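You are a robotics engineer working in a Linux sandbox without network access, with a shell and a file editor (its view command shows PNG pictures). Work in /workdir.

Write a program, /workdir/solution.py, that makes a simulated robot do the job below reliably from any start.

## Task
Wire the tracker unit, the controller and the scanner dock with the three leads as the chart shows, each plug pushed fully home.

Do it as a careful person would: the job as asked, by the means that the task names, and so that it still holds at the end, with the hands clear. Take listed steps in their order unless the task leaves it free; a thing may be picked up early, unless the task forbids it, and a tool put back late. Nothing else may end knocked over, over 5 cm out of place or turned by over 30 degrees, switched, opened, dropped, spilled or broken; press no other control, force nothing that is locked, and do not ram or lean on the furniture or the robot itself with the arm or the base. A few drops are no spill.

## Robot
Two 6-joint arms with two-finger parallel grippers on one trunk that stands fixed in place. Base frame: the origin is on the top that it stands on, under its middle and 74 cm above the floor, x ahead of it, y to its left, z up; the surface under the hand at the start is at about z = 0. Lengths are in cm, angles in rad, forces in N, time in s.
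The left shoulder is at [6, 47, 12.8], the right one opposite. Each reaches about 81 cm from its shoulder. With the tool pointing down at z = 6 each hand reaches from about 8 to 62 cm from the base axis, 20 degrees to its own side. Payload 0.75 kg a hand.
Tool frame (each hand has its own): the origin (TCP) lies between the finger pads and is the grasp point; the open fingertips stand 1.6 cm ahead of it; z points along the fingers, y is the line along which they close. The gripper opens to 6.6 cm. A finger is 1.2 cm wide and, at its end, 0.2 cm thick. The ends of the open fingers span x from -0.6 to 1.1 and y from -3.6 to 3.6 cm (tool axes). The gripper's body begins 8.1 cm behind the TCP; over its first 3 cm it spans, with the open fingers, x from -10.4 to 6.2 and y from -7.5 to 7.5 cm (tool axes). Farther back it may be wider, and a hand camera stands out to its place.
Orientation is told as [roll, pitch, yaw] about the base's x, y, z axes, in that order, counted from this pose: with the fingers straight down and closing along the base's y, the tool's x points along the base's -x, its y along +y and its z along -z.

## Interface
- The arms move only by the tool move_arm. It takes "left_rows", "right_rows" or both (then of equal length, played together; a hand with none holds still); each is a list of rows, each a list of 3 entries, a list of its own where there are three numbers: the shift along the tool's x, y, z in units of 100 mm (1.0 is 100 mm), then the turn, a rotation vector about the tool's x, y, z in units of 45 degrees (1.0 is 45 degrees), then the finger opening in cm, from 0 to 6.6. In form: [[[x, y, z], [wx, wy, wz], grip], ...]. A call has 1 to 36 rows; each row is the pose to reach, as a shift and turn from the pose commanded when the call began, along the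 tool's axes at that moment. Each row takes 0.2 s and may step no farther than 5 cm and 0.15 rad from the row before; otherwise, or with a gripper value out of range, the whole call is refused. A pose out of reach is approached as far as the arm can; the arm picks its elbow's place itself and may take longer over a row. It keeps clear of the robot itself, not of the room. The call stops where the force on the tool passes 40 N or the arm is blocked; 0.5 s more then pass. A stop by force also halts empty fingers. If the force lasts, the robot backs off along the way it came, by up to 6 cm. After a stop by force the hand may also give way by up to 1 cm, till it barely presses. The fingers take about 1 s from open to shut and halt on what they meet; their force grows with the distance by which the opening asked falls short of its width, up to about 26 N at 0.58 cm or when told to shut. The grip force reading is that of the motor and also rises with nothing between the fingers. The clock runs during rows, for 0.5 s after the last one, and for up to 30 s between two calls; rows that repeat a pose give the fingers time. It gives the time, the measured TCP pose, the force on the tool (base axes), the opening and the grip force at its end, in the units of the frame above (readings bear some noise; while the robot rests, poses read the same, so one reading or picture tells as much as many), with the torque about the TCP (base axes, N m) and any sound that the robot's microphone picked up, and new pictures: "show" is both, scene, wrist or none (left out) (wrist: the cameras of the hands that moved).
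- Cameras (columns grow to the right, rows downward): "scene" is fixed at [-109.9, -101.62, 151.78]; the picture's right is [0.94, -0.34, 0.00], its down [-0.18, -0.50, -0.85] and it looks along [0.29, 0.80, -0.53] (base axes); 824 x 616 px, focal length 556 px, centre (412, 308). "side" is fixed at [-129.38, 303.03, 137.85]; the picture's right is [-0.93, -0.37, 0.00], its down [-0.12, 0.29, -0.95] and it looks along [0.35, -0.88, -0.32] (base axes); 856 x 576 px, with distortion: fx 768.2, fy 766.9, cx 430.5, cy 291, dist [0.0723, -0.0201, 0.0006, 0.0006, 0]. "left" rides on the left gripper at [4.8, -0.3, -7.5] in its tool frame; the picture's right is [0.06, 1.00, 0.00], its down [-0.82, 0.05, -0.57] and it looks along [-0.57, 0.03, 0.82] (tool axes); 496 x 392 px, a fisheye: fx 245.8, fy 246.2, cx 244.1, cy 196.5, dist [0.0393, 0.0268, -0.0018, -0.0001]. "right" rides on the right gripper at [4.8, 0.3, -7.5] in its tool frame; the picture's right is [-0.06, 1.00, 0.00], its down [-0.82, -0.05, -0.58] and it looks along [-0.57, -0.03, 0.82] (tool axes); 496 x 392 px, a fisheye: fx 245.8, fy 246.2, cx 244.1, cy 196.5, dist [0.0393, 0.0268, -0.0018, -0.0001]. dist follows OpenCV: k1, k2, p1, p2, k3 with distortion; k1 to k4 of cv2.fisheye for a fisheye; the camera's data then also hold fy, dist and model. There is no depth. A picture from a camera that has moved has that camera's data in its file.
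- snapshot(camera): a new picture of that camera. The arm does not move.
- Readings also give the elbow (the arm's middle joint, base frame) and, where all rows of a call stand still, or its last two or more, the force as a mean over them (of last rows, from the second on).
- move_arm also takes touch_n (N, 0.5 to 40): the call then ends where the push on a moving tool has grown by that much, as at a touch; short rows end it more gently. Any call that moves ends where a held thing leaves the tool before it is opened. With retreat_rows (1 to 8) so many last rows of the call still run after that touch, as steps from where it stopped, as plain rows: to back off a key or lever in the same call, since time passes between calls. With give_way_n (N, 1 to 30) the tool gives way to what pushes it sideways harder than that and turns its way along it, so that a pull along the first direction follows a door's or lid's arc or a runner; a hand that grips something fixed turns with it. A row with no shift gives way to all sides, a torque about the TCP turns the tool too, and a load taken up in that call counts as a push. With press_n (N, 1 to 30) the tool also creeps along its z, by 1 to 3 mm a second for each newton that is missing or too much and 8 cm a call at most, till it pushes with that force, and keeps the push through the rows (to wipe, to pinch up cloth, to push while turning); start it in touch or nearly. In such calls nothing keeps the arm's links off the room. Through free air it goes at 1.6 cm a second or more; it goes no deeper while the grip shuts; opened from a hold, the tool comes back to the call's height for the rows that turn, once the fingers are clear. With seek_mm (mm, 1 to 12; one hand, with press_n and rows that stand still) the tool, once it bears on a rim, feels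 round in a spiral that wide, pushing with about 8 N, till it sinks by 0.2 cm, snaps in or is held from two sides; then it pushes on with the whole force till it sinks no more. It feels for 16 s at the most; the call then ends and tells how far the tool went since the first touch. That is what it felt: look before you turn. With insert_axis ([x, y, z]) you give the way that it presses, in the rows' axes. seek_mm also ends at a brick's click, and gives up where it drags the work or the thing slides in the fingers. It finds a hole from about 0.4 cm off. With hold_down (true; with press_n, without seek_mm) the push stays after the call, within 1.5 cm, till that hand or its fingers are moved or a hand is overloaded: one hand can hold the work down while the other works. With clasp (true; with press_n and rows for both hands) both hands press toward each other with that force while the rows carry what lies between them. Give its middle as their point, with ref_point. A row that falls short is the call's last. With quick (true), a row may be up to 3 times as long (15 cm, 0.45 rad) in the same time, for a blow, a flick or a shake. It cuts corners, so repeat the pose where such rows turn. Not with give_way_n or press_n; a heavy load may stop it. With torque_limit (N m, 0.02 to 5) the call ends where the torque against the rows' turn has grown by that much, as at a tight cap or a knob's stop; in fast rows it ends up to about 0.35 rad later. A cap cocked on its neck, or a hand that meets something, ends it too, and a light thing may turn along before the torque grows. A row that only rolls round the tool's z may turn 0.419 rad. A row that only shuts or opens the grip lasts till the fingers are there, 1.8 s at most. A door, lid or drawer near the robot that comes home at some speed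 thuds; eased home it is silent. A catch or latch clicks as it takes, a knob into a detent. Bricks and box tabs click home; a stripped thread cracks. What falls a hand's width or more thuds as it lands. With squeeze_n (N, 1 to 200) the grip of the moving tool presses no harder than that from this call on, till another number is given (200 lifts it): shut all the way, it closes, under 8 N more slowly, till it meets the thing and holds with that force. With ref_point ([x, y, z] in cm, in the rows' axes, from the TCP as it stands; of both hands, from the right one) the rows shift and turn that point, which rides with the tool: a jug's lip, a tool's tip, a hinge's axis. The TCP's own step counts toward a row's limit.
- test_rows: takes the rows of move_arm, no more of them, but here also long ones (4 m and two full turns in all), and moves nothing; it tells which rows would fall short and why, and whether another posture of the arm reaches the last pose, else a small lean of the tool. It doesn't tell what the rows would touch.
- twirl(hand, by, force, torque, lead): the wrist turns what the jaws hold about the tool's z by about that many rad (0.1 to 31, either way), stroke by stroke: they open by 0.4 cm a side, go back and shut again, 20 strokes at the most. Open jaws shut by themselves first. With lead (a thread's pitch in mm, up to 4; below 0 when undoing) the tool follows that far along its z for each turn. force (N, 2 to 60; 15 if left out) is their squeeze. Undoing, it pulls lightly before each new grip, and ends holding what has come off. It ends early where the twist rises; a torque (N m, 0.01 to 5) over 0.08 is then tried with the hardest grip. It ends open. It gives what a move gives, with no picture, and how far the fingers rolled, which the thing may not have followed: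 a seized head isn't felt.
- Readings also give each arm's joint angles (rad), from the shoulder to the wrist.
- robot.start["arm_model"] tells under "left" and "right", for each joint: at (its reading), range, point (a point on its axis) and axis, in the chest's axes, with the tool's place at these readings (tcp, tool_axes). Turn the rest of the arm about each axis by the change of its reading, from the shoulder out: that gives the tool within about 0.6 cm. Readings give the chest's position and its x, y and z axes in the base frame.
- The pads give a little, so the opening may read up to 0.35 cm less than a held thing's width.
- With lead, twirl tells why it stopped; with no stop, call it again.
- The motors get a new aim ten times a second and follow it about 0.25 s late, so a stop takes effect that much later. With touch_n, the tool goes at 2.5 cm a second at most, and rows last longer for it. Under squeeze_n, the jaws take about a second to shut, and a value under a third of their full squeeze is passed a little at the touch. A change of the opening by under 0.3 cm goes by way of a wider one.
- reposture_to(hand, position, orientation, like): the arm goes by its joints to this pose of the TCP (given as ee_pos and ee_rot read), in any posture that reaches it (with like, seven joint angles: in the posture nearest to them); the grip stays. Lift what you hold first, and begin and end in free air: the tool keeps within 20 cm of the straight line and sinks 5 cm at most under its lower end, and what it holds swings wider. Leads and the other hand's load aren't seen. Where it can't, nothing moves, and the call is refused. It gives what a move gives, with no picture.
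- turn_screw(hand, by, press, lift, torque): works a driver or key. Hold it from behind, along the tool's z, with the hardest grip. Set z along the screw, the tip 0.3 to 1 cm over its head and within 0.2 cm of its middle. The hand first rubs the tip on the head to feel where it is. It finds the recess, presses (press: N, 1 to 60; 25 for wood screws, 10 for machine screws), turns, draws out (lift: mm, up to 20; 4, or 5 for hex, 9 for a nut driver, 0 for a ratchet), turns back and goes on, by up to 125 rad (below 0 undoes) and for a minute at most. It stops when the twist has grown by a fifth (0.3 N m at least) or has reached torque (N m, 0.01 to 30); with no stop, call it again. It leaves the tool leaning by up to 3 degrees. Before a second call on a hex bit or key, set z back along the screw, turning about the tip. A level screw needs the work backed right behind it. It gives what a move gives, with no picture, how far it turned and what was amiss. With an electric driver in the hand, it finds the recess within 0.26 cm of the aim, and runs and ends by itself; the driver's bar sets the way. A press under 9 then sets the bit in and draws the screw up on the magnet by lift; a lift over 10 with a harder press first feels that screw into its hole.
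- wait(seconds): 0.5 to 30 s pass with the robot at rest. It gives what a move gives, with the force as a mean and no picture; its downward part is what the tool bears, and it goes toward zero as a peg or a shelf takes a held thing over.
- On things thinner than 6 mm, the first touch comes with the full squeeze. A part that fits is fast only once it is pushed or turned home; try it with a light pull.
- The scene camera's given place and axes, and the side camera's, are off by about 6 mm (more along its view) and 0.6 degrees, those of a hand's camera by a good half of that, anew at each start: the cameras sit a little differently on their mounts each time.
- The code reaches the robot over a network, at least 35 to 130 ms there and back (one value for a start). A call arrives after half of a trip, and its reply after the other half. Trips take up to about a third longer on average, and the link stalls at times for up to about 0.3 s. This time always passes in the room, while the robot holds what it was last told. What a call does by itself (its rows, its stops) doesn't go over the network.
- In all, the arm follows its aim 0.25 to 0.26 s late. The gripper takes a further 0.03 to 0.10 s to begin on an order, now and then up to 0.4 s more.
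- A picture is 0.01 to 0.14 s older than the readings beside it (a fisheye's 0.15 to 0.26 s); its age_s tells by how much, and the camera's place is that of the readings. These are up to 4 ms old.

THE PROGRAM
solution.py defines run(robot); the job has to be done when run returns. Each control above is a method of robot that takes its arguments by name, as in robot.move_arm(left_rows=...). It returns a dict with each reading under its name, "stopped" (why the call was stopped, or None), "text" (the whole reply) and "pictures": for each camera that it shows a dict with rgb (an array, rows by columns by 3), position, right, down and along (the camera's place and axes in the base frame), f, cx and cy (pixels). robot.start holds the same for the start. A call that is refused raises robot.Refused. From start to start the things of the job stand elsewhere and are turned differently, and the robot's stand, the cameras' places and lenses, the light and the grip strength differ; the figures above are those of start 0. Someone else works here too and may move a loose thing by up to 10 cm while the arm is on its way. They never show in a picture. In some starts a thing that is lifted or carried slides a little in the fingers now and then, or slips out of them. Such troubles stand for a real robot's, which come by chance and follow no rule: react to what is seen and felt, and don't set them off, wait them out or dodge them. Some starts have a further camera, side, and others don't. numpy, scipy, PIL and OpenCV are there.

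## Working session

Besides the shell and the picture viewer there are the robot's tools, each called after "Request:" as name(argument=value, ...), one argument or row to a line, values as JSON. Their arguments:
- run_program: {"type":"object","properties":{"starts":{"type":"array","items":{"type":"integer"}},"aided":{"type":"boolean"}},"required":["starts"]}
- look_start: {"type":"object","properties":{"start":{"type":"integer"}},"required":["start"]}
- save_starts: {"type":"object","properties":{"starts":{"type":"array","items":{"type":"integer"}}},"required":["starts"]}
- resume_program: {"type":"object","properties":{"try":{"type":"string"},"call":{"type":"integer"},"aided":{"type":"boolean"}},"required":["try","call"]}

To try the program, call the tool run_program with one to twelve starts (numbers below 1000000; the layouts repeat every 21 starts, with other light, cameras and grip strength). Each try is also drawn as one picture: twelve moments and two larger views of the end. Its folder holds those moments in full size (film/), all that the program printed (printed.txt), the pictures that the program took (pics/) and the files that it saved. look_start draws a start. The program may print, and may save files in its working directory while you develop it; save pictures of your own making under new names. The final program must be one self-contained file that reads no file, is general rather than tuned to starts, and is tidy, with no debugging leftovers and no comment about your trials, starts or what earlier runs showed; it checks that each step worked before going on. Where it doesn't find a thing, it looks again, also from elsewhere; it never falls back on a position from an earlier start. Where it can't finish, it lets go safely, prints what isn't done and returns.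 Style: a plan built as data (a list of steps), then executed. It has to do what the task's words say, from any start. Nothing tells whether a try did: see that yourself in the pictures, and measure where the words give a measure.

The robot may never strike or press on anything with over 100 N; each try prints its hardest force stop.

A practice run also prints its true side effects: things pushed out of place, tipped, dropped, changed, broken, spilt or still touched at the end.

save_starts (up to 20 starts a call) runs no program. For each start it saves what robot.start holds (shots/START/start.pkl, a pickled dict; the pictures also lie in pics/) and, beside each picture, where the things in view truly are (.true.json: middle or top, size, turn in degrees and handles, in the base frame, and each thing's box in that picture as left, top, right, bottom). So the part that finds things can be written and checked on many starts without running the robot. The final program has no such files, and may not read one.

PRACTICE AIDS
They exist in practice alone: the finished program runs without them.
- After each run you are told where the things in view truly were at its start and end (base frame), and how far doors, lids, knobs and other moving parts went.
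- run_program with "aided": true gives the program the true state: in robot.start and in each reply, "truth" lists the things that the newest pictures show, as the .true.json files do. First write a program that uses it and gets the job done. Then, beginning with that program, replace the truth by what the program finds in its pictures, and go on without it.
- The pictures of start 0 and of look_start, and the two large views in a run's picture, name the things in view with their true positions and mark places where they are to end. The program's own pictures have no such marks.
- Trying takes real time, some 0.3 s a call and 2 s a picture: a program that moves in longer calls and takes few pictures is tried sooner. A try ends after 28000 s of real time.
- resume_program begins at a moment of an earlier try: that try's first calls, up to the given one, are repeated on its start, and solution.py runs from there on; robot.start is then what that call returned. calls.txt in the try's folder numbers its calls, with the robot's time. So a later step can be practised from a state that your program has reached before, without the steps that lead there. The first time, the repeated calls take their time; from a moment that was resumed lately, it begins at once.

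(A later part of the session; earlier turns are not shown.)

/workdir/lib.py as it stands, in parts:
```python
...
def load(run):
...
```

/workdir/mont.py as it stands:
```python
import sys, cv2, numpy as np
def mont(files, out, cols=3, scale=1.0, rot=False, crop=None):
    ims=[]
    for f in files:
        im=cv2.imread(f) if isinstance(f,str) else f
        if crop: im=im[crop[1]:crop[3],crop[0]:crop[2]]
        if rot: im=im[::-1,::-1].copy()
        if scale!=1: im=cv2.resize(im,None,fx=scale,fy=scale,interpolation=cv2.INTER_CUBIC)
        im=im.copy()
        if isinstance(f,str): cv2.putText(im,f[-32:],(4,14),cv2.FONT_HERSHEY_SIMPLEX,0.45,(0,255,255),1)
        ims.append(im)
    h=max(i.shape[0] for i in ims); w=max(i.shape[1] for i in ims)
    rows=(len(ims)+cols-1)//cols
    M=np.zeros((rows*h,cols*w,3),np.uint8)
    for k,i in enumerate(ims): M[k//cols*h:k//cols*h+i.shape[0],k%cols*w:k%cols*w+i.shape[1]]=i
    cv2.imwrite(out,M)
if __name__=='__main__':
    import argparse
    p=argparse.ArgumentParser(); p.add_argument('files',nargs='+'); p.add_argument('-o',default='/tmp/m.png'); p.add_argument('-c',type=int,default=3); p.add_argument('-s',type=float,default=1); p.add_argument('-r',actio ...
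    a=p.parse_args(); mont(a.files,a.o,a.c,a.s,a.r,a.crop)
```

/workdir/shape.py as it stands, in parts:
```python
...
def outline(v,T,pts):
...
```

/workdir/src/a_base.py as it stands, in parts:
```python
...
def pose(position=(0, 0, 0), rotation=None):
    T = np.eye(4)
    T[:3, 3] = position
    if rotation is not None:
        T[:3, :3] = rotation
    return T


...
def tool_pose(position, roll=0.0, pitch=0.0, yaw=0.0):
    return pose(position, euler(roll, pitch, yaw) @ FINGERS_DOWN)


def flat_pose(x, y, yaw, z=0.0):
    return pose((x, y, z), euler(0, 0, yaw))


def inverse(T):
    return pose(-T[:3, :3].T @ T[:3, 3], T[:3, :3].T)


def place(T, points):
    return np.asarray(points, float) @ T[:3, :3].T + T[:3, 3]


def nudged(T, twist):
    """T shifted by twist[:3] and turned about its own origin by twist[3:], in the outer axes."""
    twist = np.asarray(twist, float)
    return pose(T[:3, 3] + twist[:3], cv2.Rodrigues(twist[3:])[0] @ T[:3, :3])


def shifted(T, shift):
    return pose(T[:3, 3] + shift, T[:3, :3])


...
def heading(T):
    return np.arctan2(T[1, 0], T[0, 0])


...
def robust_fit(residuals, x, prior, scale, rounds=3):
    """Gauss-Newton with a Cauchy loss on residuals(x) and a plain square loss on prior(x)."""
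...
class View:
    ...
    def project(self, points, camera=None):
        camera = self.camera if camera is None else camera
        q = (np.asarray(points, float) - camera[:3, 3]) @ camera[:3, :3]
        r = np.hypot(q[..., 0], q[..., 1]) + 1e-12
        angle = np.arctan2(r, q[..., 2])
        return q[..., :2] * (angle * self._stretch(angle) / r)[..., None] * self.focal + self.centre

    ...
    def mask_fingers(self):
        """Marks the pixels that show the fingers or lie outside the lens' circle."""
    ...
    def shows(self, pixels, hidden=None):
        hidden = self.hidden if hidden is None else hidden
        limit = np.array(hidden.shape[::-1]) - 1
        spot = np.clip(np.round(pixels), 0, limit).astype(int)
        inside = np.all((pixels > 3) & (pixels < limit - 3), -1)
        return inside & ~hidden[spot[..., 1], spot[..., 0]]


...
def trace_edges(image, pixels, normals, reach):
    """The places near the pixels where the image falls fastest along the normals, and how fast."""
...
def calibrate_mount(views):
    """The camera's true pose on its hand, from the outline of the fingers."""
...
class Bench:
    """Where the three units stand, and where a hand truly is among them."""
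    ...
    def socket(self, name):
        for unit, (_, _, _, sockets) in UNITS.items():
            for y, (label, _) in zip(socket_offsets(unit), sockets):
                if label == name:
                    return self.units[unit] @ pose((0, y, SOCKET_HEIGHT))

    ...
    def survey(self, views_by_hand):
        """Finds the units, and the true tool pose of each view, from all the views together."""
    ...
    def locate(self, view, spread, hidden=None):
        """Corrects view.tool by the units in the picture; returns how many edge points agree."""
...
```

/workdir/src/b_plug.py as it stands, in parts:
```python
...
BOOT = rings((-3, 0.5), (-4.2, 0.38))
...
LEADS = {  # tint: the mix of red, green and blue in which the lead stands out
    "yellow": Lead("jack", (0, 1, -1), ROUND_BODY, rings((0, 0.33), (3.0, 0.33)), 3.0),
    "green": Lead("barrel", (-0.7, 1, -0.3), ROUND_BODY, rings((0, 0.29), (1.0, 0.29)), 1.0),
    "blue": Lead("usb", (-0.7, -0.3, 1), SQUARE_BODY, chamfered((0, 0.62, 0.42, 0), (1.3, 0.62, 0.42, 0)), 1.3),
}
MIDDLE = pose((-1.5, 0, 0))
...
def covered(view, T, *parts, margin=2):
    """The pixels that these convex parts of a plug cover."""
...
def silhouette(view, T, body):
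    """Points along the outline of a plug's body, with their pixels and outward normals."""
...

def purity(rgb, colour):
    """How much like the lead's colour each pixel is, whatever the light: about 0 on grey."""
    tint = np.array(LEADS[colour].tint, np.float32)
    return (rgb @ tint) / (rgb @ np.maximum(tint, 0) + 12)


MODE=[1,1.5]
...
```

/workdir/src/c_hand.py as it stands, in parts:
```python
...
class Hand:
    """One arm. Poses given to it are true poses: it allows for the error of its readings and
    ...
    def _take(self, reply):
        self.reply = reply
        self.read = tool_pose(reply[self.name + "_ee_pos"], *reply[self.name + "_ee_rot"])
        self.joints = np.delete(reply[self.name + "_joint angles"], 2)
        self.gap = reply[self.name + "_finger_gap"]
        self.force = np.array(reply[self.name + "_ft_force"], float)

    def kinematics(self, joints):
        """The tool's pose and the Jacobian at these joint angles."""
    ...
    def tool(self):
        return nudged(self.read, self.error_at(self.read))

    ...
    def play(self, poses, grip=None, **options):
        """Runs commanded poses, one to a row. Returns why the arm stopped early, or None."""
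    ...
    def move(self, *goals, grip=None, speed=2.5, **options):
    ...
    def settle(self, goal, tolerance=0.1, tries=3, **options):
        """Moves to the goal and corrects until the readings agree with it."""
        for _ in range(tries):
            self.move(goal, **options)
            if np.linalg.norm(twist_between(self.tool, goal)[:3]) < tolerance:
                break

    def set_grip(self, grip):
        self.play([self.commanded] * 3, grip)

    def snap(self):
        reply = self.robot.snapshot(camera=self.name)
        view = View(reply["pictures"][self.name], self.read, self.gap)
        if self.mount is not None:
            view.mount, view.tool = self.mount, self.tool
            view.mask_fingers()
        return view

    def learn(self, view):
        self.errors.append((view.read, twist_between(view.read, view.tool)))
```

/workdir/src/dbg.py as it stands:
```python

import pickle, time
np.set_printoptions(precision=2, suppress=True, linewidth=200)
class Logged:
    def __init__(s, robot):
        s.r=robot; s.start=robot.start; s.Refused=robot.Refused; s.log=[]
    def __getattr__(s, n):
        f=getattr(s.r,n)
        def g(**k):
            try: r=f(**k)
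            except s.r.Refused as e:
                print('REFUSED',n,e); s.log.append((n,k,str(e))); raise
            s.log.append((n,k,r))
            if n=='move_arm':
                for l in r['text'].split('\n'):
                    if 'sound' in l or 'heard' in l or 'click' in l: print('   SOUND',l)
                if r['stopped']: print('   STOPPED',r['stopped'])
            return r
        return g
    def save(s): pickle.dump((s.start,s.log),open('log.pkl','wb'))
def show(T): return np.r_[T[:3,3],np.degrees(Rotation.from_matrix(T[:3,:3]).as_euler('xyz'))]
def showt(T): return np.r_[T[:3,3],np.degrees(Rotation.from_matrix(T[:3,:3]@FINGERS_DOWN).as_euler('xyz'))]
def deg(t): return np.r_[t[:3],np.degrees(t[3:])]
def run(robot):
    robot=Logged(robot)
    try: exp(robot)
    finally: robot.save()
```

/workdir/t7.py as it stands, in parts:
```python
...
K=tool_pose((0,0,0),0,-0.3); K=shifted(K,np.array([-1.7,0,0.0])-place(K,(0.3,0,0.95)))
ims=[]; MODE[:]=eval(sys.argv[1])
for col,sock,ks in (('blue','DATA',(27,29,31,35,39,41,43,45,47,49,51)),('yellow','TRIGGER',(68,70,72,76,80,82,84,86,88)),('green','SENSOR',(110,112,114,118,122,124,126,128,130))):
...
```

View /tmp/a.png

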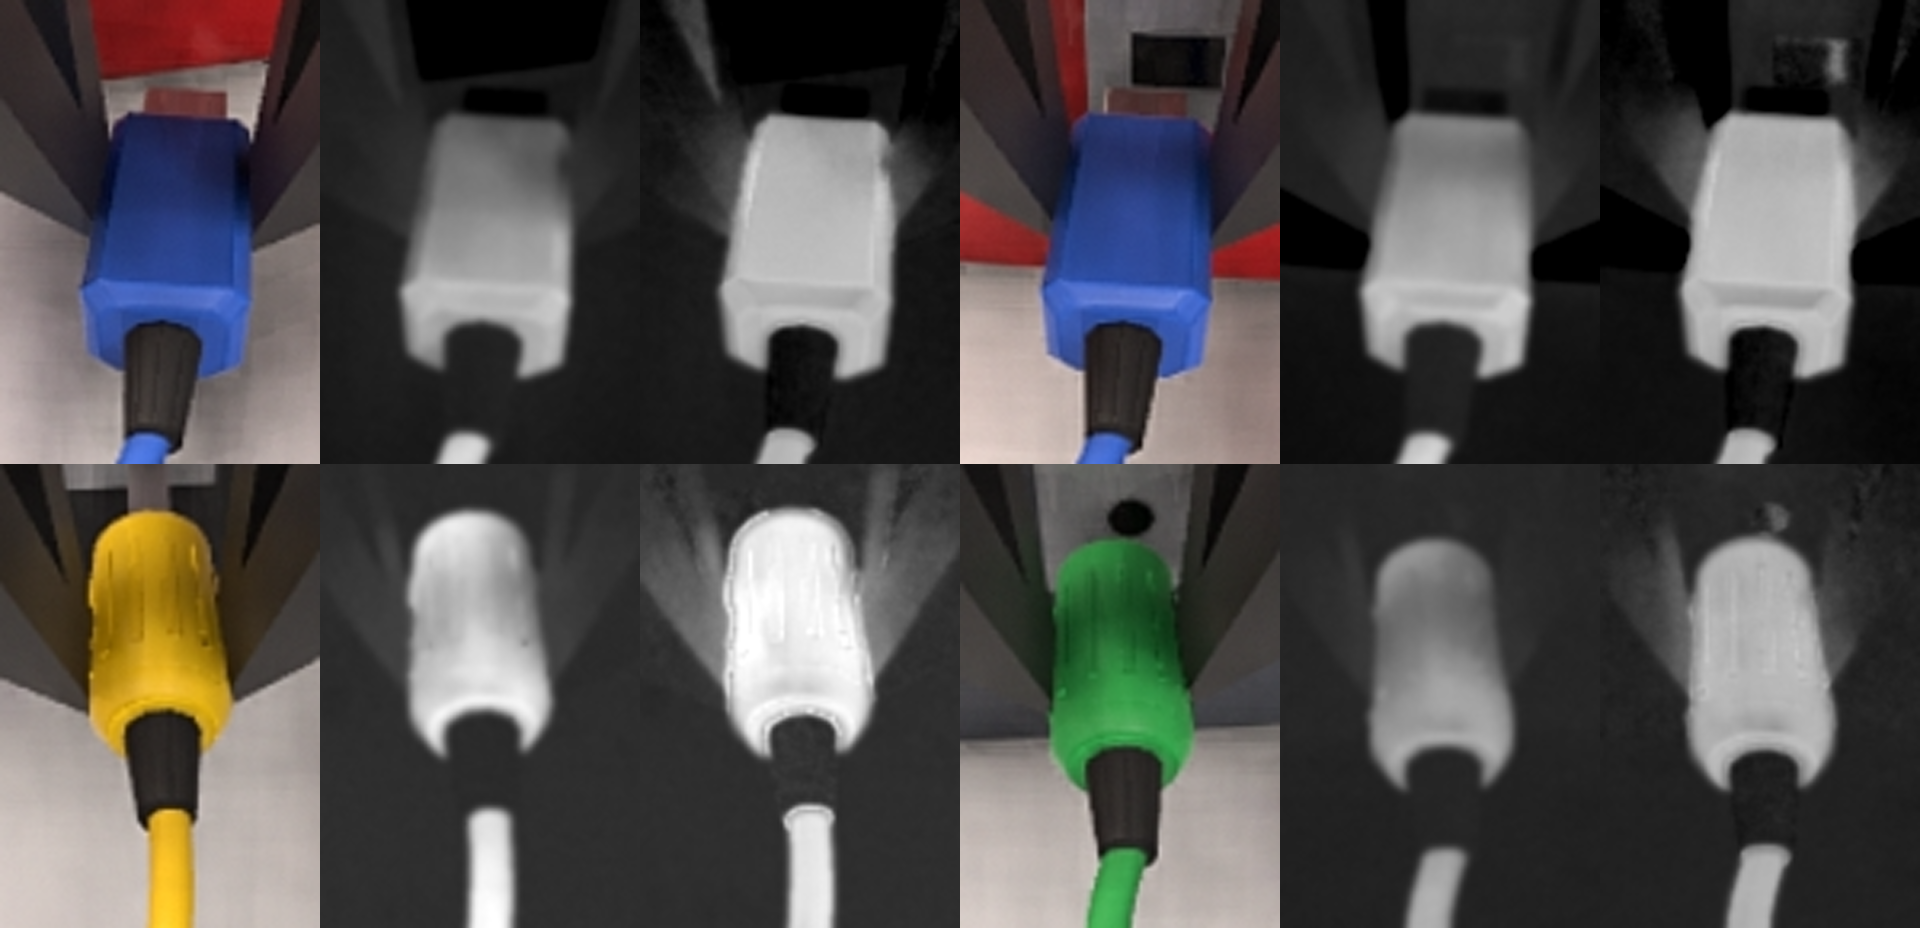

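```bash
cd /workdir && python3 - <<'EOF'
s=open('src/b_plug.py').read()
a=s.index('def purity')
s=s[:a]+'''def likeness(rgb, colour):
    """From 0 to 1, how much each pixel has the lead's colour, whatever the light."""
    tint = np.array(LEADS[colour].tint, np.float32)
    amount = rgb @ tint
    return np.clip(np.minimum(amount / (rgb.max(-1) + 8) / 0.45, amount / 40) * 2 - 1, 0, 1)


def fit_plug(view, colour, guess, spread, hidden=None):
    """Fits a plug's body to its outline. spread tells how sure the guess is, along and about the
    plug's own axes. Returns the pose and the share of the outline that agrees with it."""
    lead = LEADS[colour]
    hidden = view.hidden if hidden is None else hidden
    coarse, fine = 100 * likeness(view.smooth, colour), view.smooth @ np.array(lead.tint, np.float32)
    x = np.zeros(6)

    def moved(v):
        return guess @ MIDDLE @ nudged(np.eye(4), v) @ inverse(MIDDLE)

    for reach in (16, 12, 8, 5, 3, 2, 1.5, 1.5):
        points, pixels, normals = silhouette(view, moved(x), lead.body)
        seen = view.shows(pixels, hidden | covered(view, moved(x), BOOT, margin=1))
        found, strength = trace_edges(coarse if reach > 2 else fine, pixels, normals, reach)
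        keep = seen & (strength > 3)
        if keep.sum() < 20:
            return guess, 0.0
        weight = np.clip(strength / np.percentile(strength[keep], 70), 0, 1)

        def misfits(v):
            off = np.sum((view.project(place(moved(v), points)) - found) * normals, 1)
            return (off * weight)[keep] / 0.4

        x = robust_fit(misfits, x, lambda v: v / spread * max(1, reach / 2), reach)
    return moved(x), np.sum(np.abs(misfits(x)) < 1.8) / max(seen.sum(), 55)


'''
open('src/b_plug.py','w').write(s)
s=open('t7.py').read()
s=s.replace("; MODE[:]=eval(sys.argv[1])","")
open('t7.py','w').write(s)
EOF
python3 t7.py | cut -c1-140
```

```text
blue
27 61 1.00 inhand [-0.56  -0.007 -0.579  0.094 -0.758 -0.374] tip [ 24.587  34.606   0.727  -0.412  -0.883 -18.659]
29 54 0.96 inhand [-0.555 -0.011 -0.586 -0.01  -0.785 -0.473] tip [ 24.455  34.896   1.515  -0.276   0.068 -18.132]
31 83 1.00 inhand [-0.538 -0.018 -0.567  0.416 -2.632 -0.679] tip [ -2.422   1.579  -0.522   0.519  -2.211 -19.386]
35 81 1.00 inhand [-0.549 -0.007 -0.565 -0.049 -2.03  -0.464] tip [-2.448 -0.114 -0.642 -0.243 -2.201 -0.843]
39 63 1.00 inhand [-0.552 -0.004 -0.567  0.017 -1.89  -0.384] tip [-1.031  0.008 -0.372 -0.372 -2.532 -0.492]
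41 54 1.00 inhand [-0.559  0.    -0.574 -0.214 -1.12  -0.262] tip [-0.687  0.362 -0.511 -0.448 -1.701 -0.471]
43 50 1.00 inhand [-0.565 -0.    -0.571 -0.086 -0.881 -0.242] tip [-0.251  0.404 -0.636 -0.218 -1.309 -0.524]
45 52 1.00 inhand [-0.565  0.003 -0.571  0.027 -0.882 -0.168] tip [ 0.06   0.43  -0.787  0.214 -0.829 -0.338]
47 52 1.00 inhand [-0.562  0.007 -0.571  0.007 -1.13  -0.042] tip [ 0.057  0.389 -1.014  0.183 -0.194 -0.169]
49 52 1.00 inhand [-0.571  0.002 -0.56   0.002 -1.293 -0.045] tip [ 0.054  0.291 -1.299  0.562  0.449 -0.477]
51 55 1.00 inhand [-0.577  0.009 -0.55   0.252 -1.788  0.3  ] tip [ 0.05   0.241 -1.493  1.025  0.65  -0.366]
yellow
68 46 1.00 inhand [ 0.243  0.001 -0.112 -0.129 -2.416  0.106] tip [ 21.9   -21.318   0.773  -1.389  -1.922  -1.409]
70 44 1.00 inhand [ 0.232  0.003 -0.111 -0.034 -1.953  0.1  ] tip [ 21.729 -21.216   2.148  -0.115  -0.369  -0.421]
72 55 1.00 inhand [ 0.232  0.004 -0.105 -0.054 -1.938  0.115] tip [-4.178  8.098 -0.036 -0.686  0.024 -1.198]
76 39 0.98 inhand [ 0.226  0.011 -0.097  0.001 -2.125  0.263] tip [-1.678  0.189  0.359  0.281 -0.545  0.204]
80 32 0.98 inhand [ 0.224  0.01  -0.094 -0.016 -2.226  0.212] tip [-0.19  -0.224 -0.152  0.046 -1.608 -0.12 ]
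82 30 1.00 inhand [ 0.222  0.012 -0.094 -0.119 -2.092  0.267] tip [-0.027 -0.083 -0.398 -0.688 -1.125  0.27 ]
84 35 1.00 inhand [ 0.201 -0.004 -0.002 -0.217 -4.714 -0.131] tip [-0.079 -0.005 -0.567 -0.984 -2.741  0.257]
86 33 0.99 inhand [  0.104   0.001   0.211  -0.353 -10.722  -0.024] tip [-0.075 -0.021 -0.57  -1.892 -7.524  0.854]
88 34 1.00 inhand [ -0.101   0.015   0.408   0.034 -18.351   0.403] tip [ -0.112   0.002  -0.52   -1.854 -13.34    1.621]
green
110 38 1.00 inhand [-0.102 -0.051 -0.299 -0.479 -2.293 -1.589] tip [ 20.125  -3.673   0.813  -0.935  -1.574 -21.458]
112 39 0.97 inhand [-0.077 -0.036 -0.341 -2.142 -2.86  -0.801] tip [ 19.869  -3.801   1.435  -2.446  -2.129 -20.867]
114 63 0.99 inhand [-0.055 -0.031 -0.358 -0.247 -2.903 -0.633] tip [ -7.9     0.972  -0.179  -0.802  -1.379 -20.25 ]
118 122 0.99 inhand [-0.058 -0.017 -0.334 -0.116 -3.245 -0.378] tip [-2.123  0.092 -0.092  0.471 -1.517 -0.085]
122 118 0.99 inhand [-0.07  -0.014 -0.335 -0.256 -2.748 -0.289] tip [-0.66   0.134 -0.282  0.132 -3.334 -0.338]
124 109 1.00 inhand [-0.088 -0.014 -0.325 -0.293 -2.27  -0.294] tip [-0.158  0.153 -0.278 -0.072 -2.794 -0.332]
126 106 0.96 inhand [-0.069 -0.015 -0.334 -0.246 -2.729 -0.288] tip [-0.014  0.303 -0.303 -0.038 -3.026 -0.048]
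128 107 0.97 inhand [-0.076 -0.015 -0.331 -0.264 -2.608 -0.252] tip [-0.021  0.456 -0.312 -0.147 -2.647  0.416]
130 106 0.99 inhand [-0.084 -0.013 -0.324 -0.431 -2.463 -0.236] tip [-0.025  0.643 -0.381 -0.426 -2.178  0.9  ]
0.10024118423461914
```

```bash
cd /workdir && cat > src/exp4.py <<'EOF'
def setup(robot):
    bench=Bench(); H={n:Hand(robot,n,bench) for n in ('left','right')}
    H['right'].move(tool_pose((22,-35,25)))
    G=[]
    for h in H.values():
        vs=[]
        for y in (36,20,4):
            h.move(tool_pose((20,y*h.side,16),0,-0.5)); vs.append(h.snap())
        h.move(tool_pose((22,35*h.side,25)))
        h.mount=calibrate_mount(vs); print(show(h.mount))
        for v in vs: v.mount=h.mount; v.mask_fingers()
        G.append(vs)
    bench.survey(G)
    for h,vs in zip(H.values(),G):
        for v in vs: h.learn(v)
    return bench,H
SP=np.array([.3]*3+[.015]*3)
def exp(robot):
    bench,H=setup(robot)
    def look(h):
        v=h.snap(); n=bench.locate(v,SP)
        if n: h.learn(v)
        return v
    def one(hn,col,near,sock):
        h=H[hn]; L=LEADS[col]; tr=robot.start['truth']
        t=min([t for t in tr if t['name']==col+' plug'],key=lambda t:np.hypot(*(np.array(t['centre'][:2])-near)))
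        P=flat_pose(*t['centre'][:2],np.radians(t['yaw']+90),0.8)@pose((t['size'][2]/2-L.length,0,0))
        K=tool_pose((0,0,0),0,-0.3); K=shifted(K,np.array([-1.7,0,0.0])-place(K,(0.3,0,0.95)))
        h.move(shifted(P@K,[0,0,12]),grip=6.6)
        for dz in (4,2,0):
            h.settle(shifted(P@K,[0,0,dz]),grip=4,speed=1.5); v=look(h)
            P,q=fit_plug(v,col,P,np.array([.5,.5,.1,.02,.02,.1])); print('plug',show(P),q,'rel',show(K@inverse(v.tool)@P))
            P=flat_pose(*P[:2,3],heading(P),0.8)
        h.set_grip(0)
        h.move(shifted(P@K,[0,0,1]),speed=.4)
        h.move(shifted(P@K,[0,0,4]),speed=1)
        S=bench.socket(sock); hold=inverse(K)
        def see(tag):
            nonlocal hold
            v=h.snap(); T,q=fit_plug(v,col,v.tool@hold,np.array([.5,.15,.5,.03,.2,.05]),hidden=np.zeros_like(v.hidden)); hold=inverse(v.tool)@T
            n=bench.locate(v,SP,v.hidden|covered(v,T,L.body,L.pin,BOOT))
            if n: h.learn(v)
            tip=inverse(S)@v.tool@hold@pose((L.length,0,0))
            print(tag,len(robot.log),n,'%.2f'%q,'inhand',show(K@hold),'tip',show(tip),'F',h.force,h.gap); return tip
        see('lifted')
        for d in (1.5,0.4,0.4,0.4):
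            h.settle(S@pose((-L.length-d,0,0))@inverse(hold)); tip=see('aim')
            if d<1 and np.hypot(*tip[1:3,3])<0.12: break
        ax=(h.read[:3,:3].T@S[:3,0]).tolist()
        h.play([h.commanded]*3,press_n=12,insert_axis=ax,seek_mm=4); print(h.reply['text']); tip=see('seek')
        if tip[0,3]>0.2:
            h.play([h.commanded]*8,press_n=20,insert_axis=ax); print(h.reply['text']); tip=see('press')
        h.play([h.commanded]*3); see('rest')
        h.set_grip(3.5); see('open'); h.move(shifted(h.tool,[-1.5,0,5]),speed=1); look(h); h.move(shifted(h.tool,[0,0,8]))
    for a in (('left','blue',(23,35),'DATA'),('right','yellow',(21,-21),'TRIGGER'),('right','green',(18,-3),'SENSOR')):
        try: print('=====',a); one(*a)
        except Trouble as e:
            print(e); h=H[a[0]]; h.move(shifted(h.tool,[0,0,6]),grip=6.6); look(h)
EOF
cat > mk.sh <<'EOF'
cat src/a_base.py src/b_plug.py src/c_hand.py src/dbg.py src/$1.py > solution.py
EOF
sh mk.sh exp4
```

```text
(no output)
```

Request:
run_program(
  starts=[5],
  aided=true,
)

```text
start 5: the program ran to its end; ended at 166 s after 114 calls; force stops 0; side effects: none; picture: runs/011_start5/film.png
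truly, at the start (base frame, cm): blue lead middle [11.8, 26.3, 0.3]; blue plug middle [23.5, 35.2, 0.8], turned -108.0 degrees; blue plug middle [16.3, 12.3, 0.8], turned -108.0 degrees; green lead middle [6.7, -11.0, 0.3]; green plug middle [18.5, -3.1, 0.8], turned -110.0 degrees; green plug middle [10.5, -24.7, 0.8], turned -111.0 degrees; yellow lead middle [5.4, 15.7, 0.3]; yellow plug middle [21.0, 52.7, 0.8], turned -90.0 degrees; yellow plug middle [20.9, -21.4, 0.8], turned -90.0 degrees; wiring chart middle [61.2, 5.8, 13.3], turned -89.0 degrees
truly, at the end (base frame, cm): blue lead middle [13.2, 23.9, 1.5]; blue plug middle [27.0, 32.5, 4.9], turned -91.0 degrees; blue plug middle [16.2, 12.1, 0.8], turned -95.0 degrees; green lead middle [11.7, -12.1, 1.5]; green plug middle [26.8, -5.3, 5.0], turned -94.0 degrees; green plug middle [10.5, -24.9, 0.8], turned -115.0 degrees; yellow lead middle [10.9, 9.2, 1.0]; yellow plug middle [20.7, 52.5, 0.8], turned -61.0 degrees; yellow plug middle [26.7, -30.0, 5.0], turned -90.0 degrees; wiring chart middle [61.2, 5.8, 13.3], turned -89.0 degrees
and bears again, or is held from two sides; the commanded pose is now the measured one
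time_s: 155.0
left_ee_pos: [25.73, 32.71, 19.1]
left_ee_rot: [-0.019, -0.196, -0.031]
left_ft_force: [0.6, 0.5, 0.4]
left_mean force: [-0.22, -0.12, 0.02]
left_moment: [0.01, -0.01, 0.0]
left_finger_gap: 3.46
left_finger_force: 0.1
left_joint angles: [0.716, -0.487, 0.0, 2.171, -0.112, 1.295, 0.703]
left_elbow: [-0.82, 52.67, 42.26]
right_ee_pos: [26.88, -5.28, 6.36]
right_ee_rot: [-0.042, -0.241, 0.094]
right_ft_force: [-0.4, -2.7, -1.6]
right_mean force: [-9.66, -7.68, 1.25]
right_moment: [0.08, -0.02, 0.04]
right_finger_gap: 1.46
right_finger_force: 26.1
right_joint angles: [1.206, 0.417, 0.0, 1.567, -0.264, 1.101, 1.23]
right_elbow: [12.34, -30.79, 37.76]
right joints allow a turn about the tool's z of: [1.745, -4.189]
the right tool went since the first touch: [0.83, -0.08, 0.03]
chest position: [0.0, 0.0, 12.78]
chest axes: [[1.0, 0.0, 0.0], [0.0, 1.0, 0.0], [0.0, 0.0, 1.0]]
heard: snap
stopped in row 3 (right hand): it sank and bears again, or is held from two sides; the commanded pose is now the measured one
seek 105 95 1.00 inhand [-0.03 -0.04 -0.01 -1.46 -6.7  -1.42] tip [ 0.82 -0.    0.17 -2.45 -2.19 -0.46] F [-0.4 -2.7 -1.6] 1.46
time_s: 157.6
left_ee_pos: [25.72, 32.71, 19.1]
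left_ee_rot: [-0.019, -0.196, -0.031]
left_ft_force: [0.4, -0.1, 0.4]
left_mean force: [-0.12, 0.06, -0.01]
left_moment: [0.02, -0.01, 0.0]
left_finger_gap: 3.46
left_finger_force: 0.1
left_joint angles: [0.716, -0.487, 0.0, 2.171, -0.112, 1.295, 0.703]
left_elbow: [-0.82, 52.67, 42.26]
right_ee_pos: [27.02, -5.23, 6.18]
right_ee_rot: [-0.07, -0.202, 0.121]
right_ft_force: [-19.3, -22.8, 10.7]
right_mean force: [-13.24, -15.39, 6.21]
right_moment: [-0.14, 0.07, -0.34]
right_finger_gap: 1.49
right_finger_force: 26.2
right_joint angles: [1.194, 0.443, 0.0, 1.525, -0.23, 1.147, 1.171]
right_elbow: [12.84, -29.8, 37.53]
right joints allow a turn about the tool's z of: [1.92, -4.189]
chest position: [0.0, 0.0, 12.78]
chest axes: [[1.0, 0.0, 0.0001], [0.0, 1.0, 0.0], [-0.0001, 0.0, 1.0]]
press 107 85 0.93 inhand [ -0.05  -0.09   0.13  -1.04 -12.74  -2.78] tip [ 0.9   0.01  0.2  -3.98 -6.11 -0.21] F [-19.3 -22.8  10.7] 1.49
rest 109 85 0.96 inhand [ -0.07  -0.1    0.17  -0.76 -13.87  -3.06] tip [ 0.88  0.01  0.22 -3.67 -7.17 -0.47] F [-19.6 -21.7  10.2] 1.49
open 111 71 0.00 inhand [ -0.07  -0.1    0.17  -0.76 -13.87  -3.06] tip [ 1.05  1.18  0.21 -1.89 -7.35  0.03] F [-14.7  -6.4   2.9] 3.51
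```

```bash
cd /workdir && grep -v -E '^(left|right)_|^chest|^time_s' $(ls -d runs/* | tail -1)/printed.txt | cut -c1-400
```

```text
[  4.95  -0.32  -7.34 -35.25   0.02  86.25]
[  4.78   0.08  -7.02 -35.01  -0.17  93.7 ]
===== ('left', 'blue', (23, 35), 'DATA')
plug [ 24.62  35.2    0.7   -0.34  -0.34 -17.35] 1.0 rel [ 0.06  0.02 -3.42 -1.2  -2.03  1.48]
plug [ 24.63  35.18   0.74  -0.08  -1.1  -16.84] 1.0 rel [ 0.08  0.11 -2.14 -0.27 -1.45  0.42]
plug [ 24.71  35.15   0.67  -0.21  -1.56 -17.34] 1.0 rel [ 0.02  0.18  0.05 -0.04 -1.08  0.44]
lifted 30 62 1.00 inhand [-0.    0.04  0.08  0.03 -1.72  1.45] tip [ -2.08   1.97  -0.09   0.31  -1.68 -16.17] F [-0.3  0.8 -2.5] 1.71
aim 34 67 1.00 inhand [-0.    0.04  0.07  0.19 -1.49  1.39] tip [-1.49  0.07 -0.15  0.45  0.37 -0.  ] F [-0.5 -1.   0.5] 1.73
aim 36 52 1.00 inhand [-0.01  0.05  0.07  0.12 -1.11  1.57] tip [-0.52  0.06 -0.05  0.01  0.31  0.54] F [-2.   1.2 -1.4] 1.73
   SOUND heard: snap
   STOPPED stopped in row 3 (left hand): it sank and bears again, or is held from two sides; the commanded pose is now the measured one
left joints allow a turn about the tool's z of: [3.84, -2.269]
the left tool went since the first touch: [0.67, 0.08, -0.02]
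heard: snap
stopped in row 3 (left hand): it sank and bears again, or is held from two sides; the commanded pose is now the measured one
seek 38 53 1.00 inhand [-0.06  0.02  0.14 -0.72 -2.37  0.61] tip [ 1.37  0.06 -0.11 -0.24  1.85 -1.22] F [ 1.1 -0.1  0.5] 1.7
left joints allow a turn about the tool's z of: [3.665, -2.269]
press 40 53 1.00 inhand [-0.13  0.03  0.32 -1.12 -8.03  0.96] tip [ 1.36  0.06 -0.04 -0.54 -2.02 -0.53] F [-16.9   3.2  13.6] 1.7
rest 42 53 1.00 inhand [-0.13  0.03  0.32 -1.17 -8.03  0.95] tip [ 1.36  0.06 -0.03 -0.61 -2.04 -0.56] F [-16.3   4.   12.2] 1.7
open 44 55 1.00 inhand [-0.1   0.    0.33 -1.24 -8.18  1.  ] tip [ 1.31  0.01 -0.   -0.4  -2.42 -0.32] F [-1.5 -0.6 -0.3] 3.46
===== ('right', 'yellow', (21, -21), 'TRIGGER')
plug [ 21.75 -20.94   0.92  -0.13  -0.24   1.54] 1.0 rel [ 0.07  0.53 -3.91 -0.05  0.37  1.33]
plug [ 21.78 -20.93   0.86  -0.21  -0.14   1.28] 1.0 rel [-0.06 -0.19 -1.87 -0.33  0.3  -0.11]
plug [ 21.82 -20.94   0.74   0.04  -0.95   1.53] 0.9848484848484849 rel [-0.11  0.01 -0.15 -0.    0.07  0.21]
lifted 64 51 1.00 inhand [-0.05  0.01 -0.2  -1.94 -2.25  0.51] tip [-4.28  8.7  -0.37 -2.46 -2.27  0.88] F [ 0.4 -0.9 -3.7] 1.45
aim 68 41 1.00 inhand [-0.06  0.01 -0.19 -1.31 -2.5   0.51] tip [-1.28  0.03 -0.08  0.04  0.79 -0.81] F [-1.1 -1.9 -0.6] 1.45
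aim 70 34 1.00 inhand [-0.07  0.01 -0.18  0.33 -2.05  0.51] tip [-0.48  0.03  0.05  1.63  0.63  0.66] F [-3.1 -1.4  0.6] 1.45
   STOPPED stopped in row 3 (right hand): it sank and bears again, or is held from two sides; the commanded pose is now the measured one
right joints allow a turn about the tool's z of: [2.094, -4.014]
the right tool went since the first touch: [1.67, 0.04, -0.11]
stopped in row 3 (right hand): it sank and bears again, or is held from two sides; the commanded pose is now the measured one
seek 72 37 0.99 inhand [-0.12 -0.01  0.   -1.54 -7.7  -0.06] tip [ 1.66 -0.07  0.29 -0.4  -4.31  0.57] F [-0.9 -1.7  0.6] 1.43
right joints allow a turn about the tool's z of: [2.094, -3.84]
press 74 30 1.00 inhand [-0.32 -0.01  0.24 -0.95 -9.9  -0.48] tip [ 1.65 -0.02  0.26 -0.83 -4.7   0.32] F [-21.4  -6.6  15. ] 1.44
rest 76 30 1.00 inhand [ -0.34  -0.02   0.26  -1.53 -10.07  -0.59] tip [ 1.65 -0.03  0.26 -1.35 -4.85  0.18] F [-22.2  -6.8  15.1] 1.43
open 78 58 1.00 inhand [-1.65  0.04  0.13 -0.47 -2.56 -0.74] tip [ 1.71  0.    0.05  0.53  1.36 -0.11] F [-2.  -1.6  0.5] 3.54
===== ('right', 'green', (18, -3), 'SENSOR')
plug [ 20.2   -3.21   0.85   0.42  -0.39 -19.35] 1.0 rel [-0.02  0.64 -4.05  1.27 -0.16  0.6 ]
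plug [ 20.11  -3.18   0.81  -0.02   0.12 -19.33] 1.0 rel [-0.14  0.02 -1.95 -0.29  0.87 -0.04]
plug [ 20.17  -3.17   0.75   0.44  -0.54 -19.59] 0.9701492537313433 rel [-0.05 -0.06 -0.06  0.26 -0.2  -0.04]
lifted 97 56 0.98 inhand [ 0.03 -0.01 -0.19  0.39 -1.73 -0.06] tip [ -7.42   1.57  -0.29  -0.53  -0.62 -20.74] F [ 0.2  0.3 -3.3] 1.45
aim 101 119 1.00 inhand [ 0.05  0.01 -0.18 -0.53 -2.33  0.19] tip [-1.66  0.19  0.05 -0.43 -0.42  0.68] F [0.6 0.5 2. ] 1.45
aim 103 115 1.00 inhand [ 0.02  0.   -0.17 -0.19 -1.81  0.07] tip [-0.45  0.04 -0.02  0.06  0.56 -0.07] F [-2.1 -4.2 -0.4] 1.45
   SOUND heard: snap
   STOPPED stopped in row 3 (right hand): it sank and bears again, or is held from two sides; the commanded pose is now the measured one
right joints allow a turn about the tool's z of: [1.745, -4.189]
the right tool went since the first touch: [0.83, -0.08, 0.03]
heard: snap
stopped in row 3 (right hand): it sank and bears again, or is held from two sides; the commanded pose is now the measured one
seek 105 95 1.00 inhand [-0.03 -0.04 -0.01 -1.46 -6.7  -1.42] tip [ 0.82 -0.    0.17 -2.45 -2.19 -0.46] F [-0.4 -2.7 -1.6] 1.46
right joints allow a turn about the tool's z of: [1.92, -4.189]
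press 107 85 0.93 inhand [ -0.05  -0.09   0.13  -1.04 -12.74  -2.78] tip [ 0.9   0.01  0.2  -3.98 -6.11 -0.21] F [-19.3 -22.8  10.7] 1.49
rest 109 85 0.96 inhand [ -0.07  -0.1    0.17  -0.76 -13.87  -3.06] tip [ 0.88  0.01  0.22 -3.67 -7.17 -0.47] F [-19.6 -21.7  10.2] 1.49
open 111 71 0.00 inhand [ -0.07  -0.1    0.17  -0.76 -13.87  -3.06] tip [ 1.05  1.18  0.21 -1.89 -7.35  0.03] F [-14.7  -6.4   2.9] 3.51
```

```bash
cd /workdir && P=runs/011_start5/pics; ls $P/*.png | xargs -n1 basename | tr '\n' ' '; F=$(ls $P/*.png | grep -v 000_ | tail -n +7); set -- $F; python3 mont.py -r -c 5 -s 2.4 --crop 165 90 325 310 -o /tmp/a.png ${7} ${8} ${10} ${11} ${17} ${18} ${19} ${21} ${22} ${29} ${30} ${31} ${32} ${33}; python3 -c "
import pickle
s,l=pickle.load(open('runs/011_start5/log.pkl','rb'))
print(l[36][2].keys()); print(l[36][2]['heard'] if 'heard' in l[36][2] else None)
for i in (36,70,103): print(l[i][2]['time_s']-l[i-2][2]['time_s'])
"
```

```text
000_left.png 000_right.png 000_scene.png 000_side.png 004_left.png 006_left.png 008_left.png 013_right.png 015_right.png 017_right.png 025_left.png 030_left.png 032_left.png 037_left.png 042_left.png 044_left.png 047_left.png 049_left.png 051_left.png 054_left.png 056_left.png 063_right.png 068_right.png 073_right.png 078_right.png 082_right.png 085_right.png 087_right.png 090_right.png 092_right.png 094_right.png 097_right.png 104_right.png 107_right.png 112_right.png 117_right.png 121_right.png 123_right.png 126_right.png 128_right.png 130_right.png 132_right.png 135_right.png dict_keys(['stopped', 'text', 'time_s', 'left_ee_pos', 'left_ee_rot', 'left_ft_force', 'left_mean force', 'left_moment', 'left_finger_gap', 'left_finger_force', 'left_joint angles', 'left_elbow', 'right_ee_pos', 'right_ee_rot', 'right_ft_force', 'right_mean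 force', 'right_moment', 'right_finger_gap', 'right_finger_force', 'right_joint angles', 'right_elbow', "left joints allow a turn about the tool's z of", 'the left tool went since the first touch', 'chest position', 'chest axes', 'heard', 'stopped in row 3 (left hand)', 'truth', 'pictures'])
snap
7.899999999999999
3.9000000000000057
14.699999999999989
```

View /tmp/a.png

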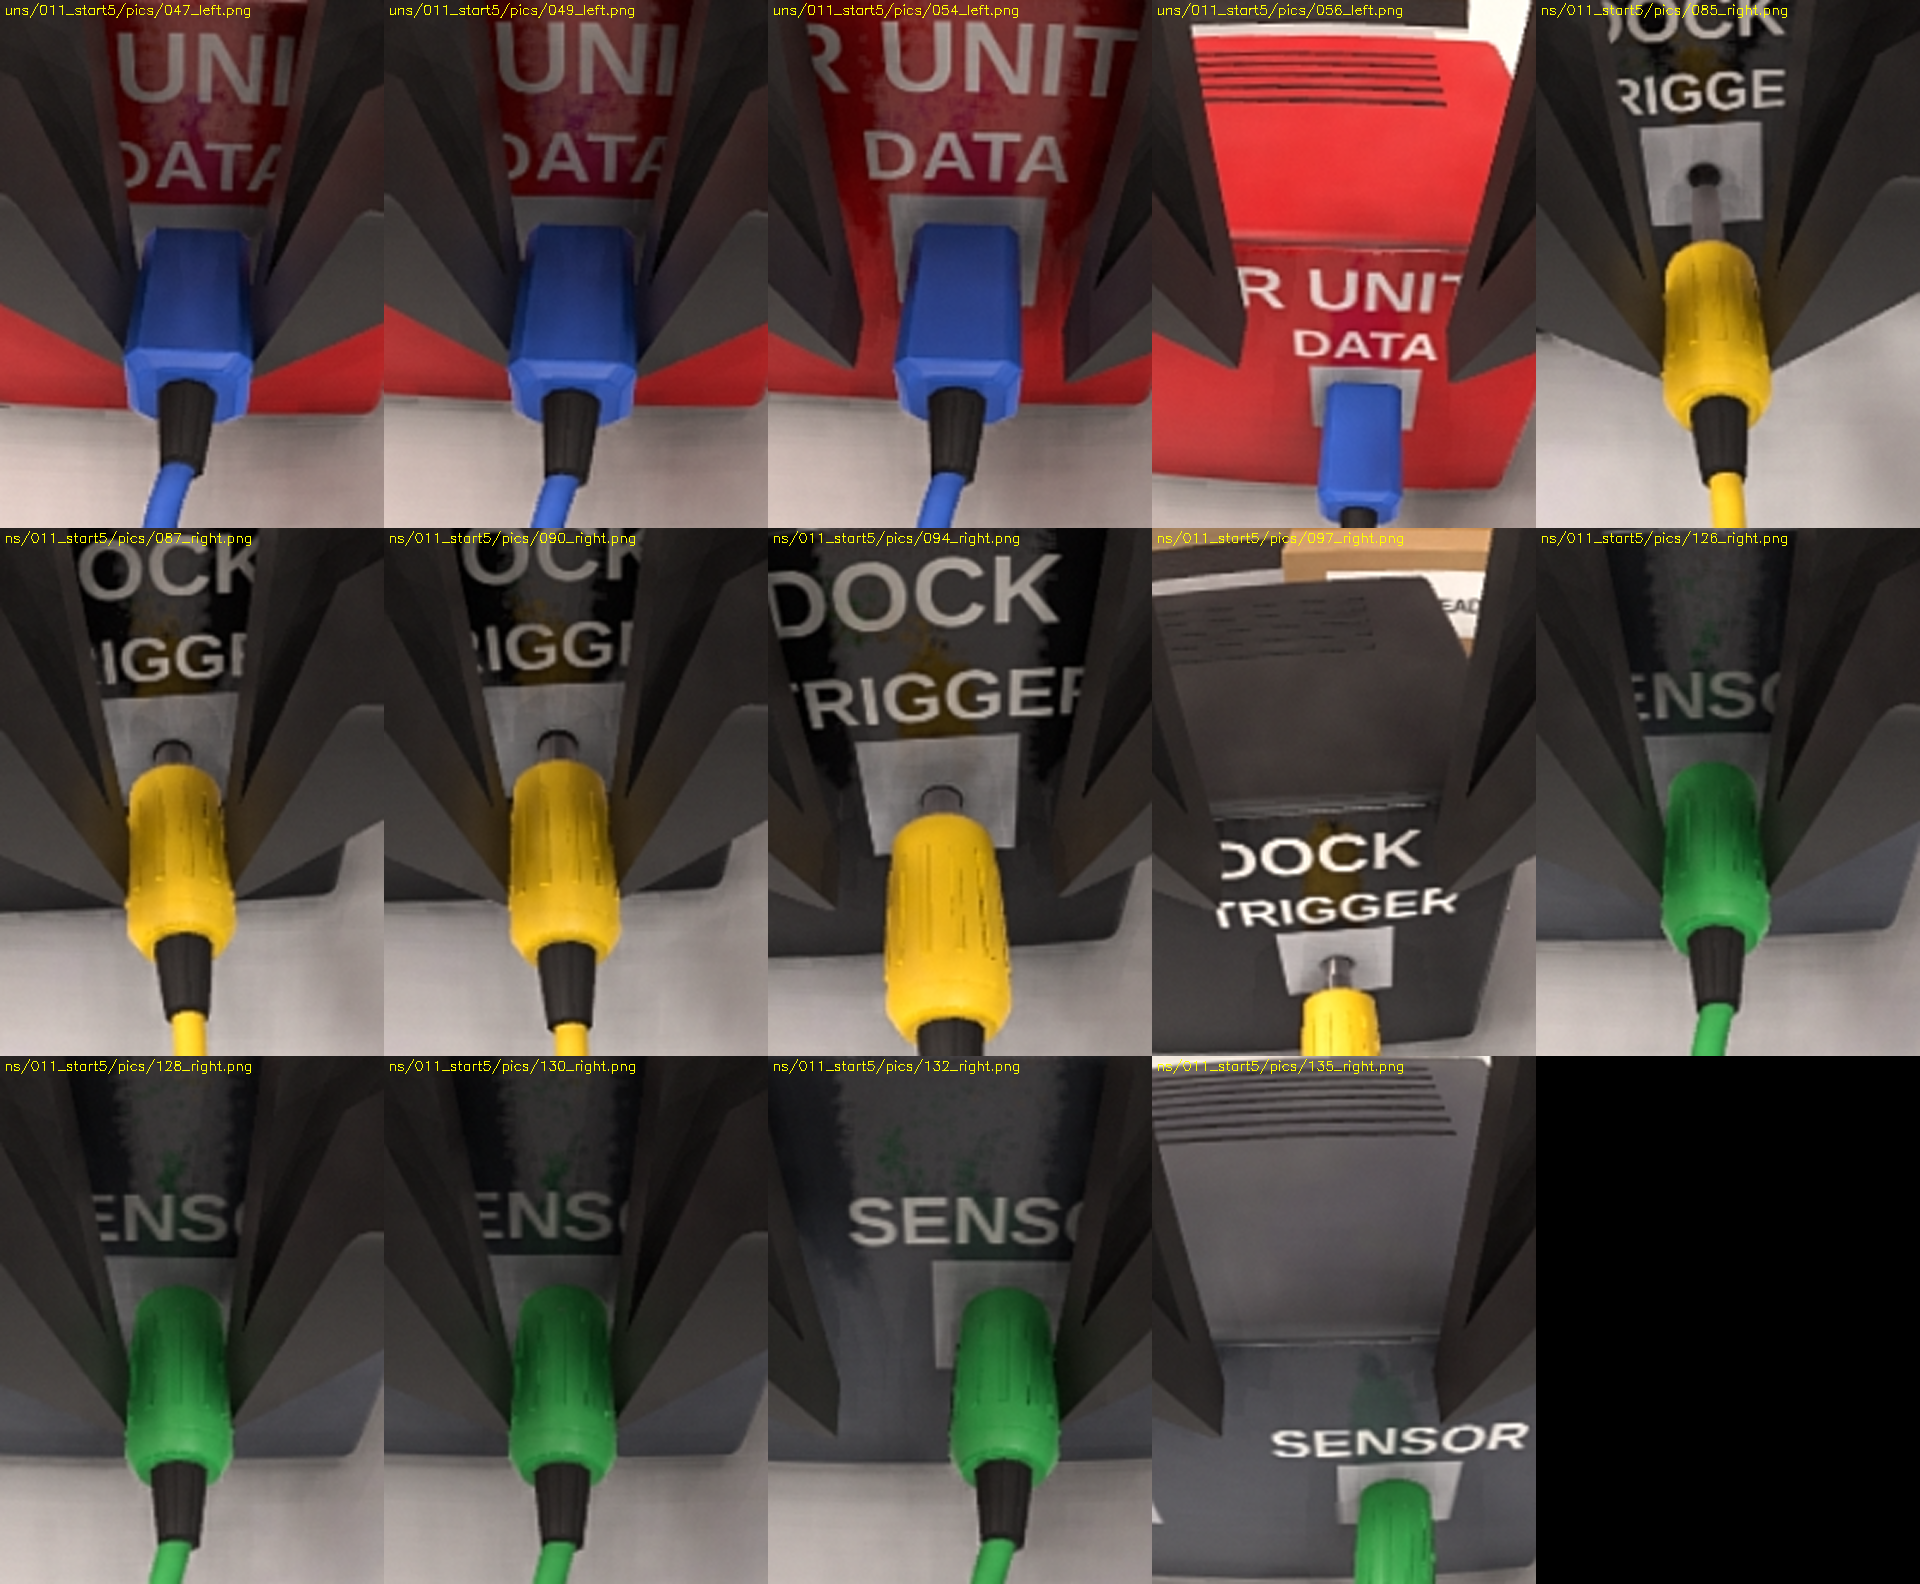

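```bash
cd /workdir && cat > t9.py <<'EOF'
from lib import *
class R: pass
for run in ('008_start5','006_start1'):
  start,log,views=load(run)
  r=R(); r.start=start
  for hn in ('left','right'):
    h=Hand(r,hn,None); cmd=h.read; X=[];Y=[]
    for n,k,rep in log:
        if n!='move_arm' or isinstance(rep,str): continue
        h._take(rep)
        if hn+'_rows' in k:
            t,w,g=k[hn+'_rows'][-1]; cmd=nudged(cmd,np.r_[cmd[:3,:3]@np.array(t)*10,cmd[:3,:3]@np.array(w)*np.pi/4])
            if rep['stopped'] or 'out of reach' in rep['text']: cmd=h.read; continue
            h.commanded=cmd; J=h.kinematics(h.joints)[1]; W=np.r_[np.array(rep[hn+'_ft_force'])/100,rep[hn+'_moment']]
            X.append(-J.T@W); Y.append(h.lead())
    X=np.array(X);Y=np.array(Y)
    if len(X)<5: continue
    print(run,hn,len(X))
    for j in range(6):
        p=np.polyfit(X[:,j],Y[:,j],1); print(j,'K %.1f'%(1/p[0]),'off %.4f'%p[1],'res %.4f'%np.std(Y[:,j]-np.polyval(p,X[:,j])),'range',np.round([X[:,j].min(),X[:,j].max()],2))
    if run[:3]=='008':
        import matplotlib; 
EOF
sed -i '/if run\[:3\]/,$d' t9.py; python3 t9.py
```

```text
008_start5 left 31
0 K 67.2 off 0.0000 res 0.0052 range [-2.91  0.47]
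1 K 130.5 off 0.0062 res 0.0049 range [-1.34  0.51]
2 K 222.2 off -0.0045 res 0.0043 range [-6.82  1.34]
3 K 74.0 off -0.0013 res 0.0064 range [-2.31  0.24]
4 K 148.1 off 0.0059 res 0.0046 range [-3.64  0.7 ]
5 K 15.4 off -0.0011 res 0.0062 range [-0.09  0.06]
008_start5 right 56
0 K 68.9 off -0.0009 res 0.0062 range [-4.35  0.73]
1 K 187.9 off 0.0063 res 0.0080 range [-4.01  1.5 ]
2 K 216.5 off -0.0038 res 0.0050 range [-10.47   1.84]
3 K 62.1 off 0.0034 res 0.0074 range [-3.64  0.51]
4 K 221.8 off 0.0005 res 0.0052 range [-3.8   1.29]
5 K 18.2 off -0.0046 res 0.0068 range [-0.1   0.08]
```

```bash
cd /workdir && cat >> t9.py <<'EOF'
    if run[:3]=='008':
        im=np.full((420,6*330,3),255,np.uint8)
        for j in range(6):
            sx=140/np.abs(X[:,j]).max(); sy=200/np.abs(Y[:,j]).max()
            P=np.c_[165+330*j+X[:,j]*sx,210-Y[:,j]*sy].astype(int)
            cv2.line(im,(330*j+10,210),(330*j+320,210),(200,200,200)); cv2.line(im,(330*j+165,0),(330*j+165,420),(200,200,200))
            cv2.polylines(im,[P],False,(255,200,200))
            for p in P: cv2.circle(im,tuple(p),2,(0,0,200),-1)
            cv2.putText(im,'tau %.2f lead %.3f'%(np.abs(X[:,j]).max(),np.abs(Y[:,j]).max()),(330*j+10,15),0,.5,(0,0,0))
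        cv2.imwrite(f'/tmp/{hn}.png',im)
EOF
python3 t9.py >/dev/null; python3 mont.py -c 1 -o /tmp/a.png /tmp/left.png /tmp/right.png
```

```text
(no output)
```

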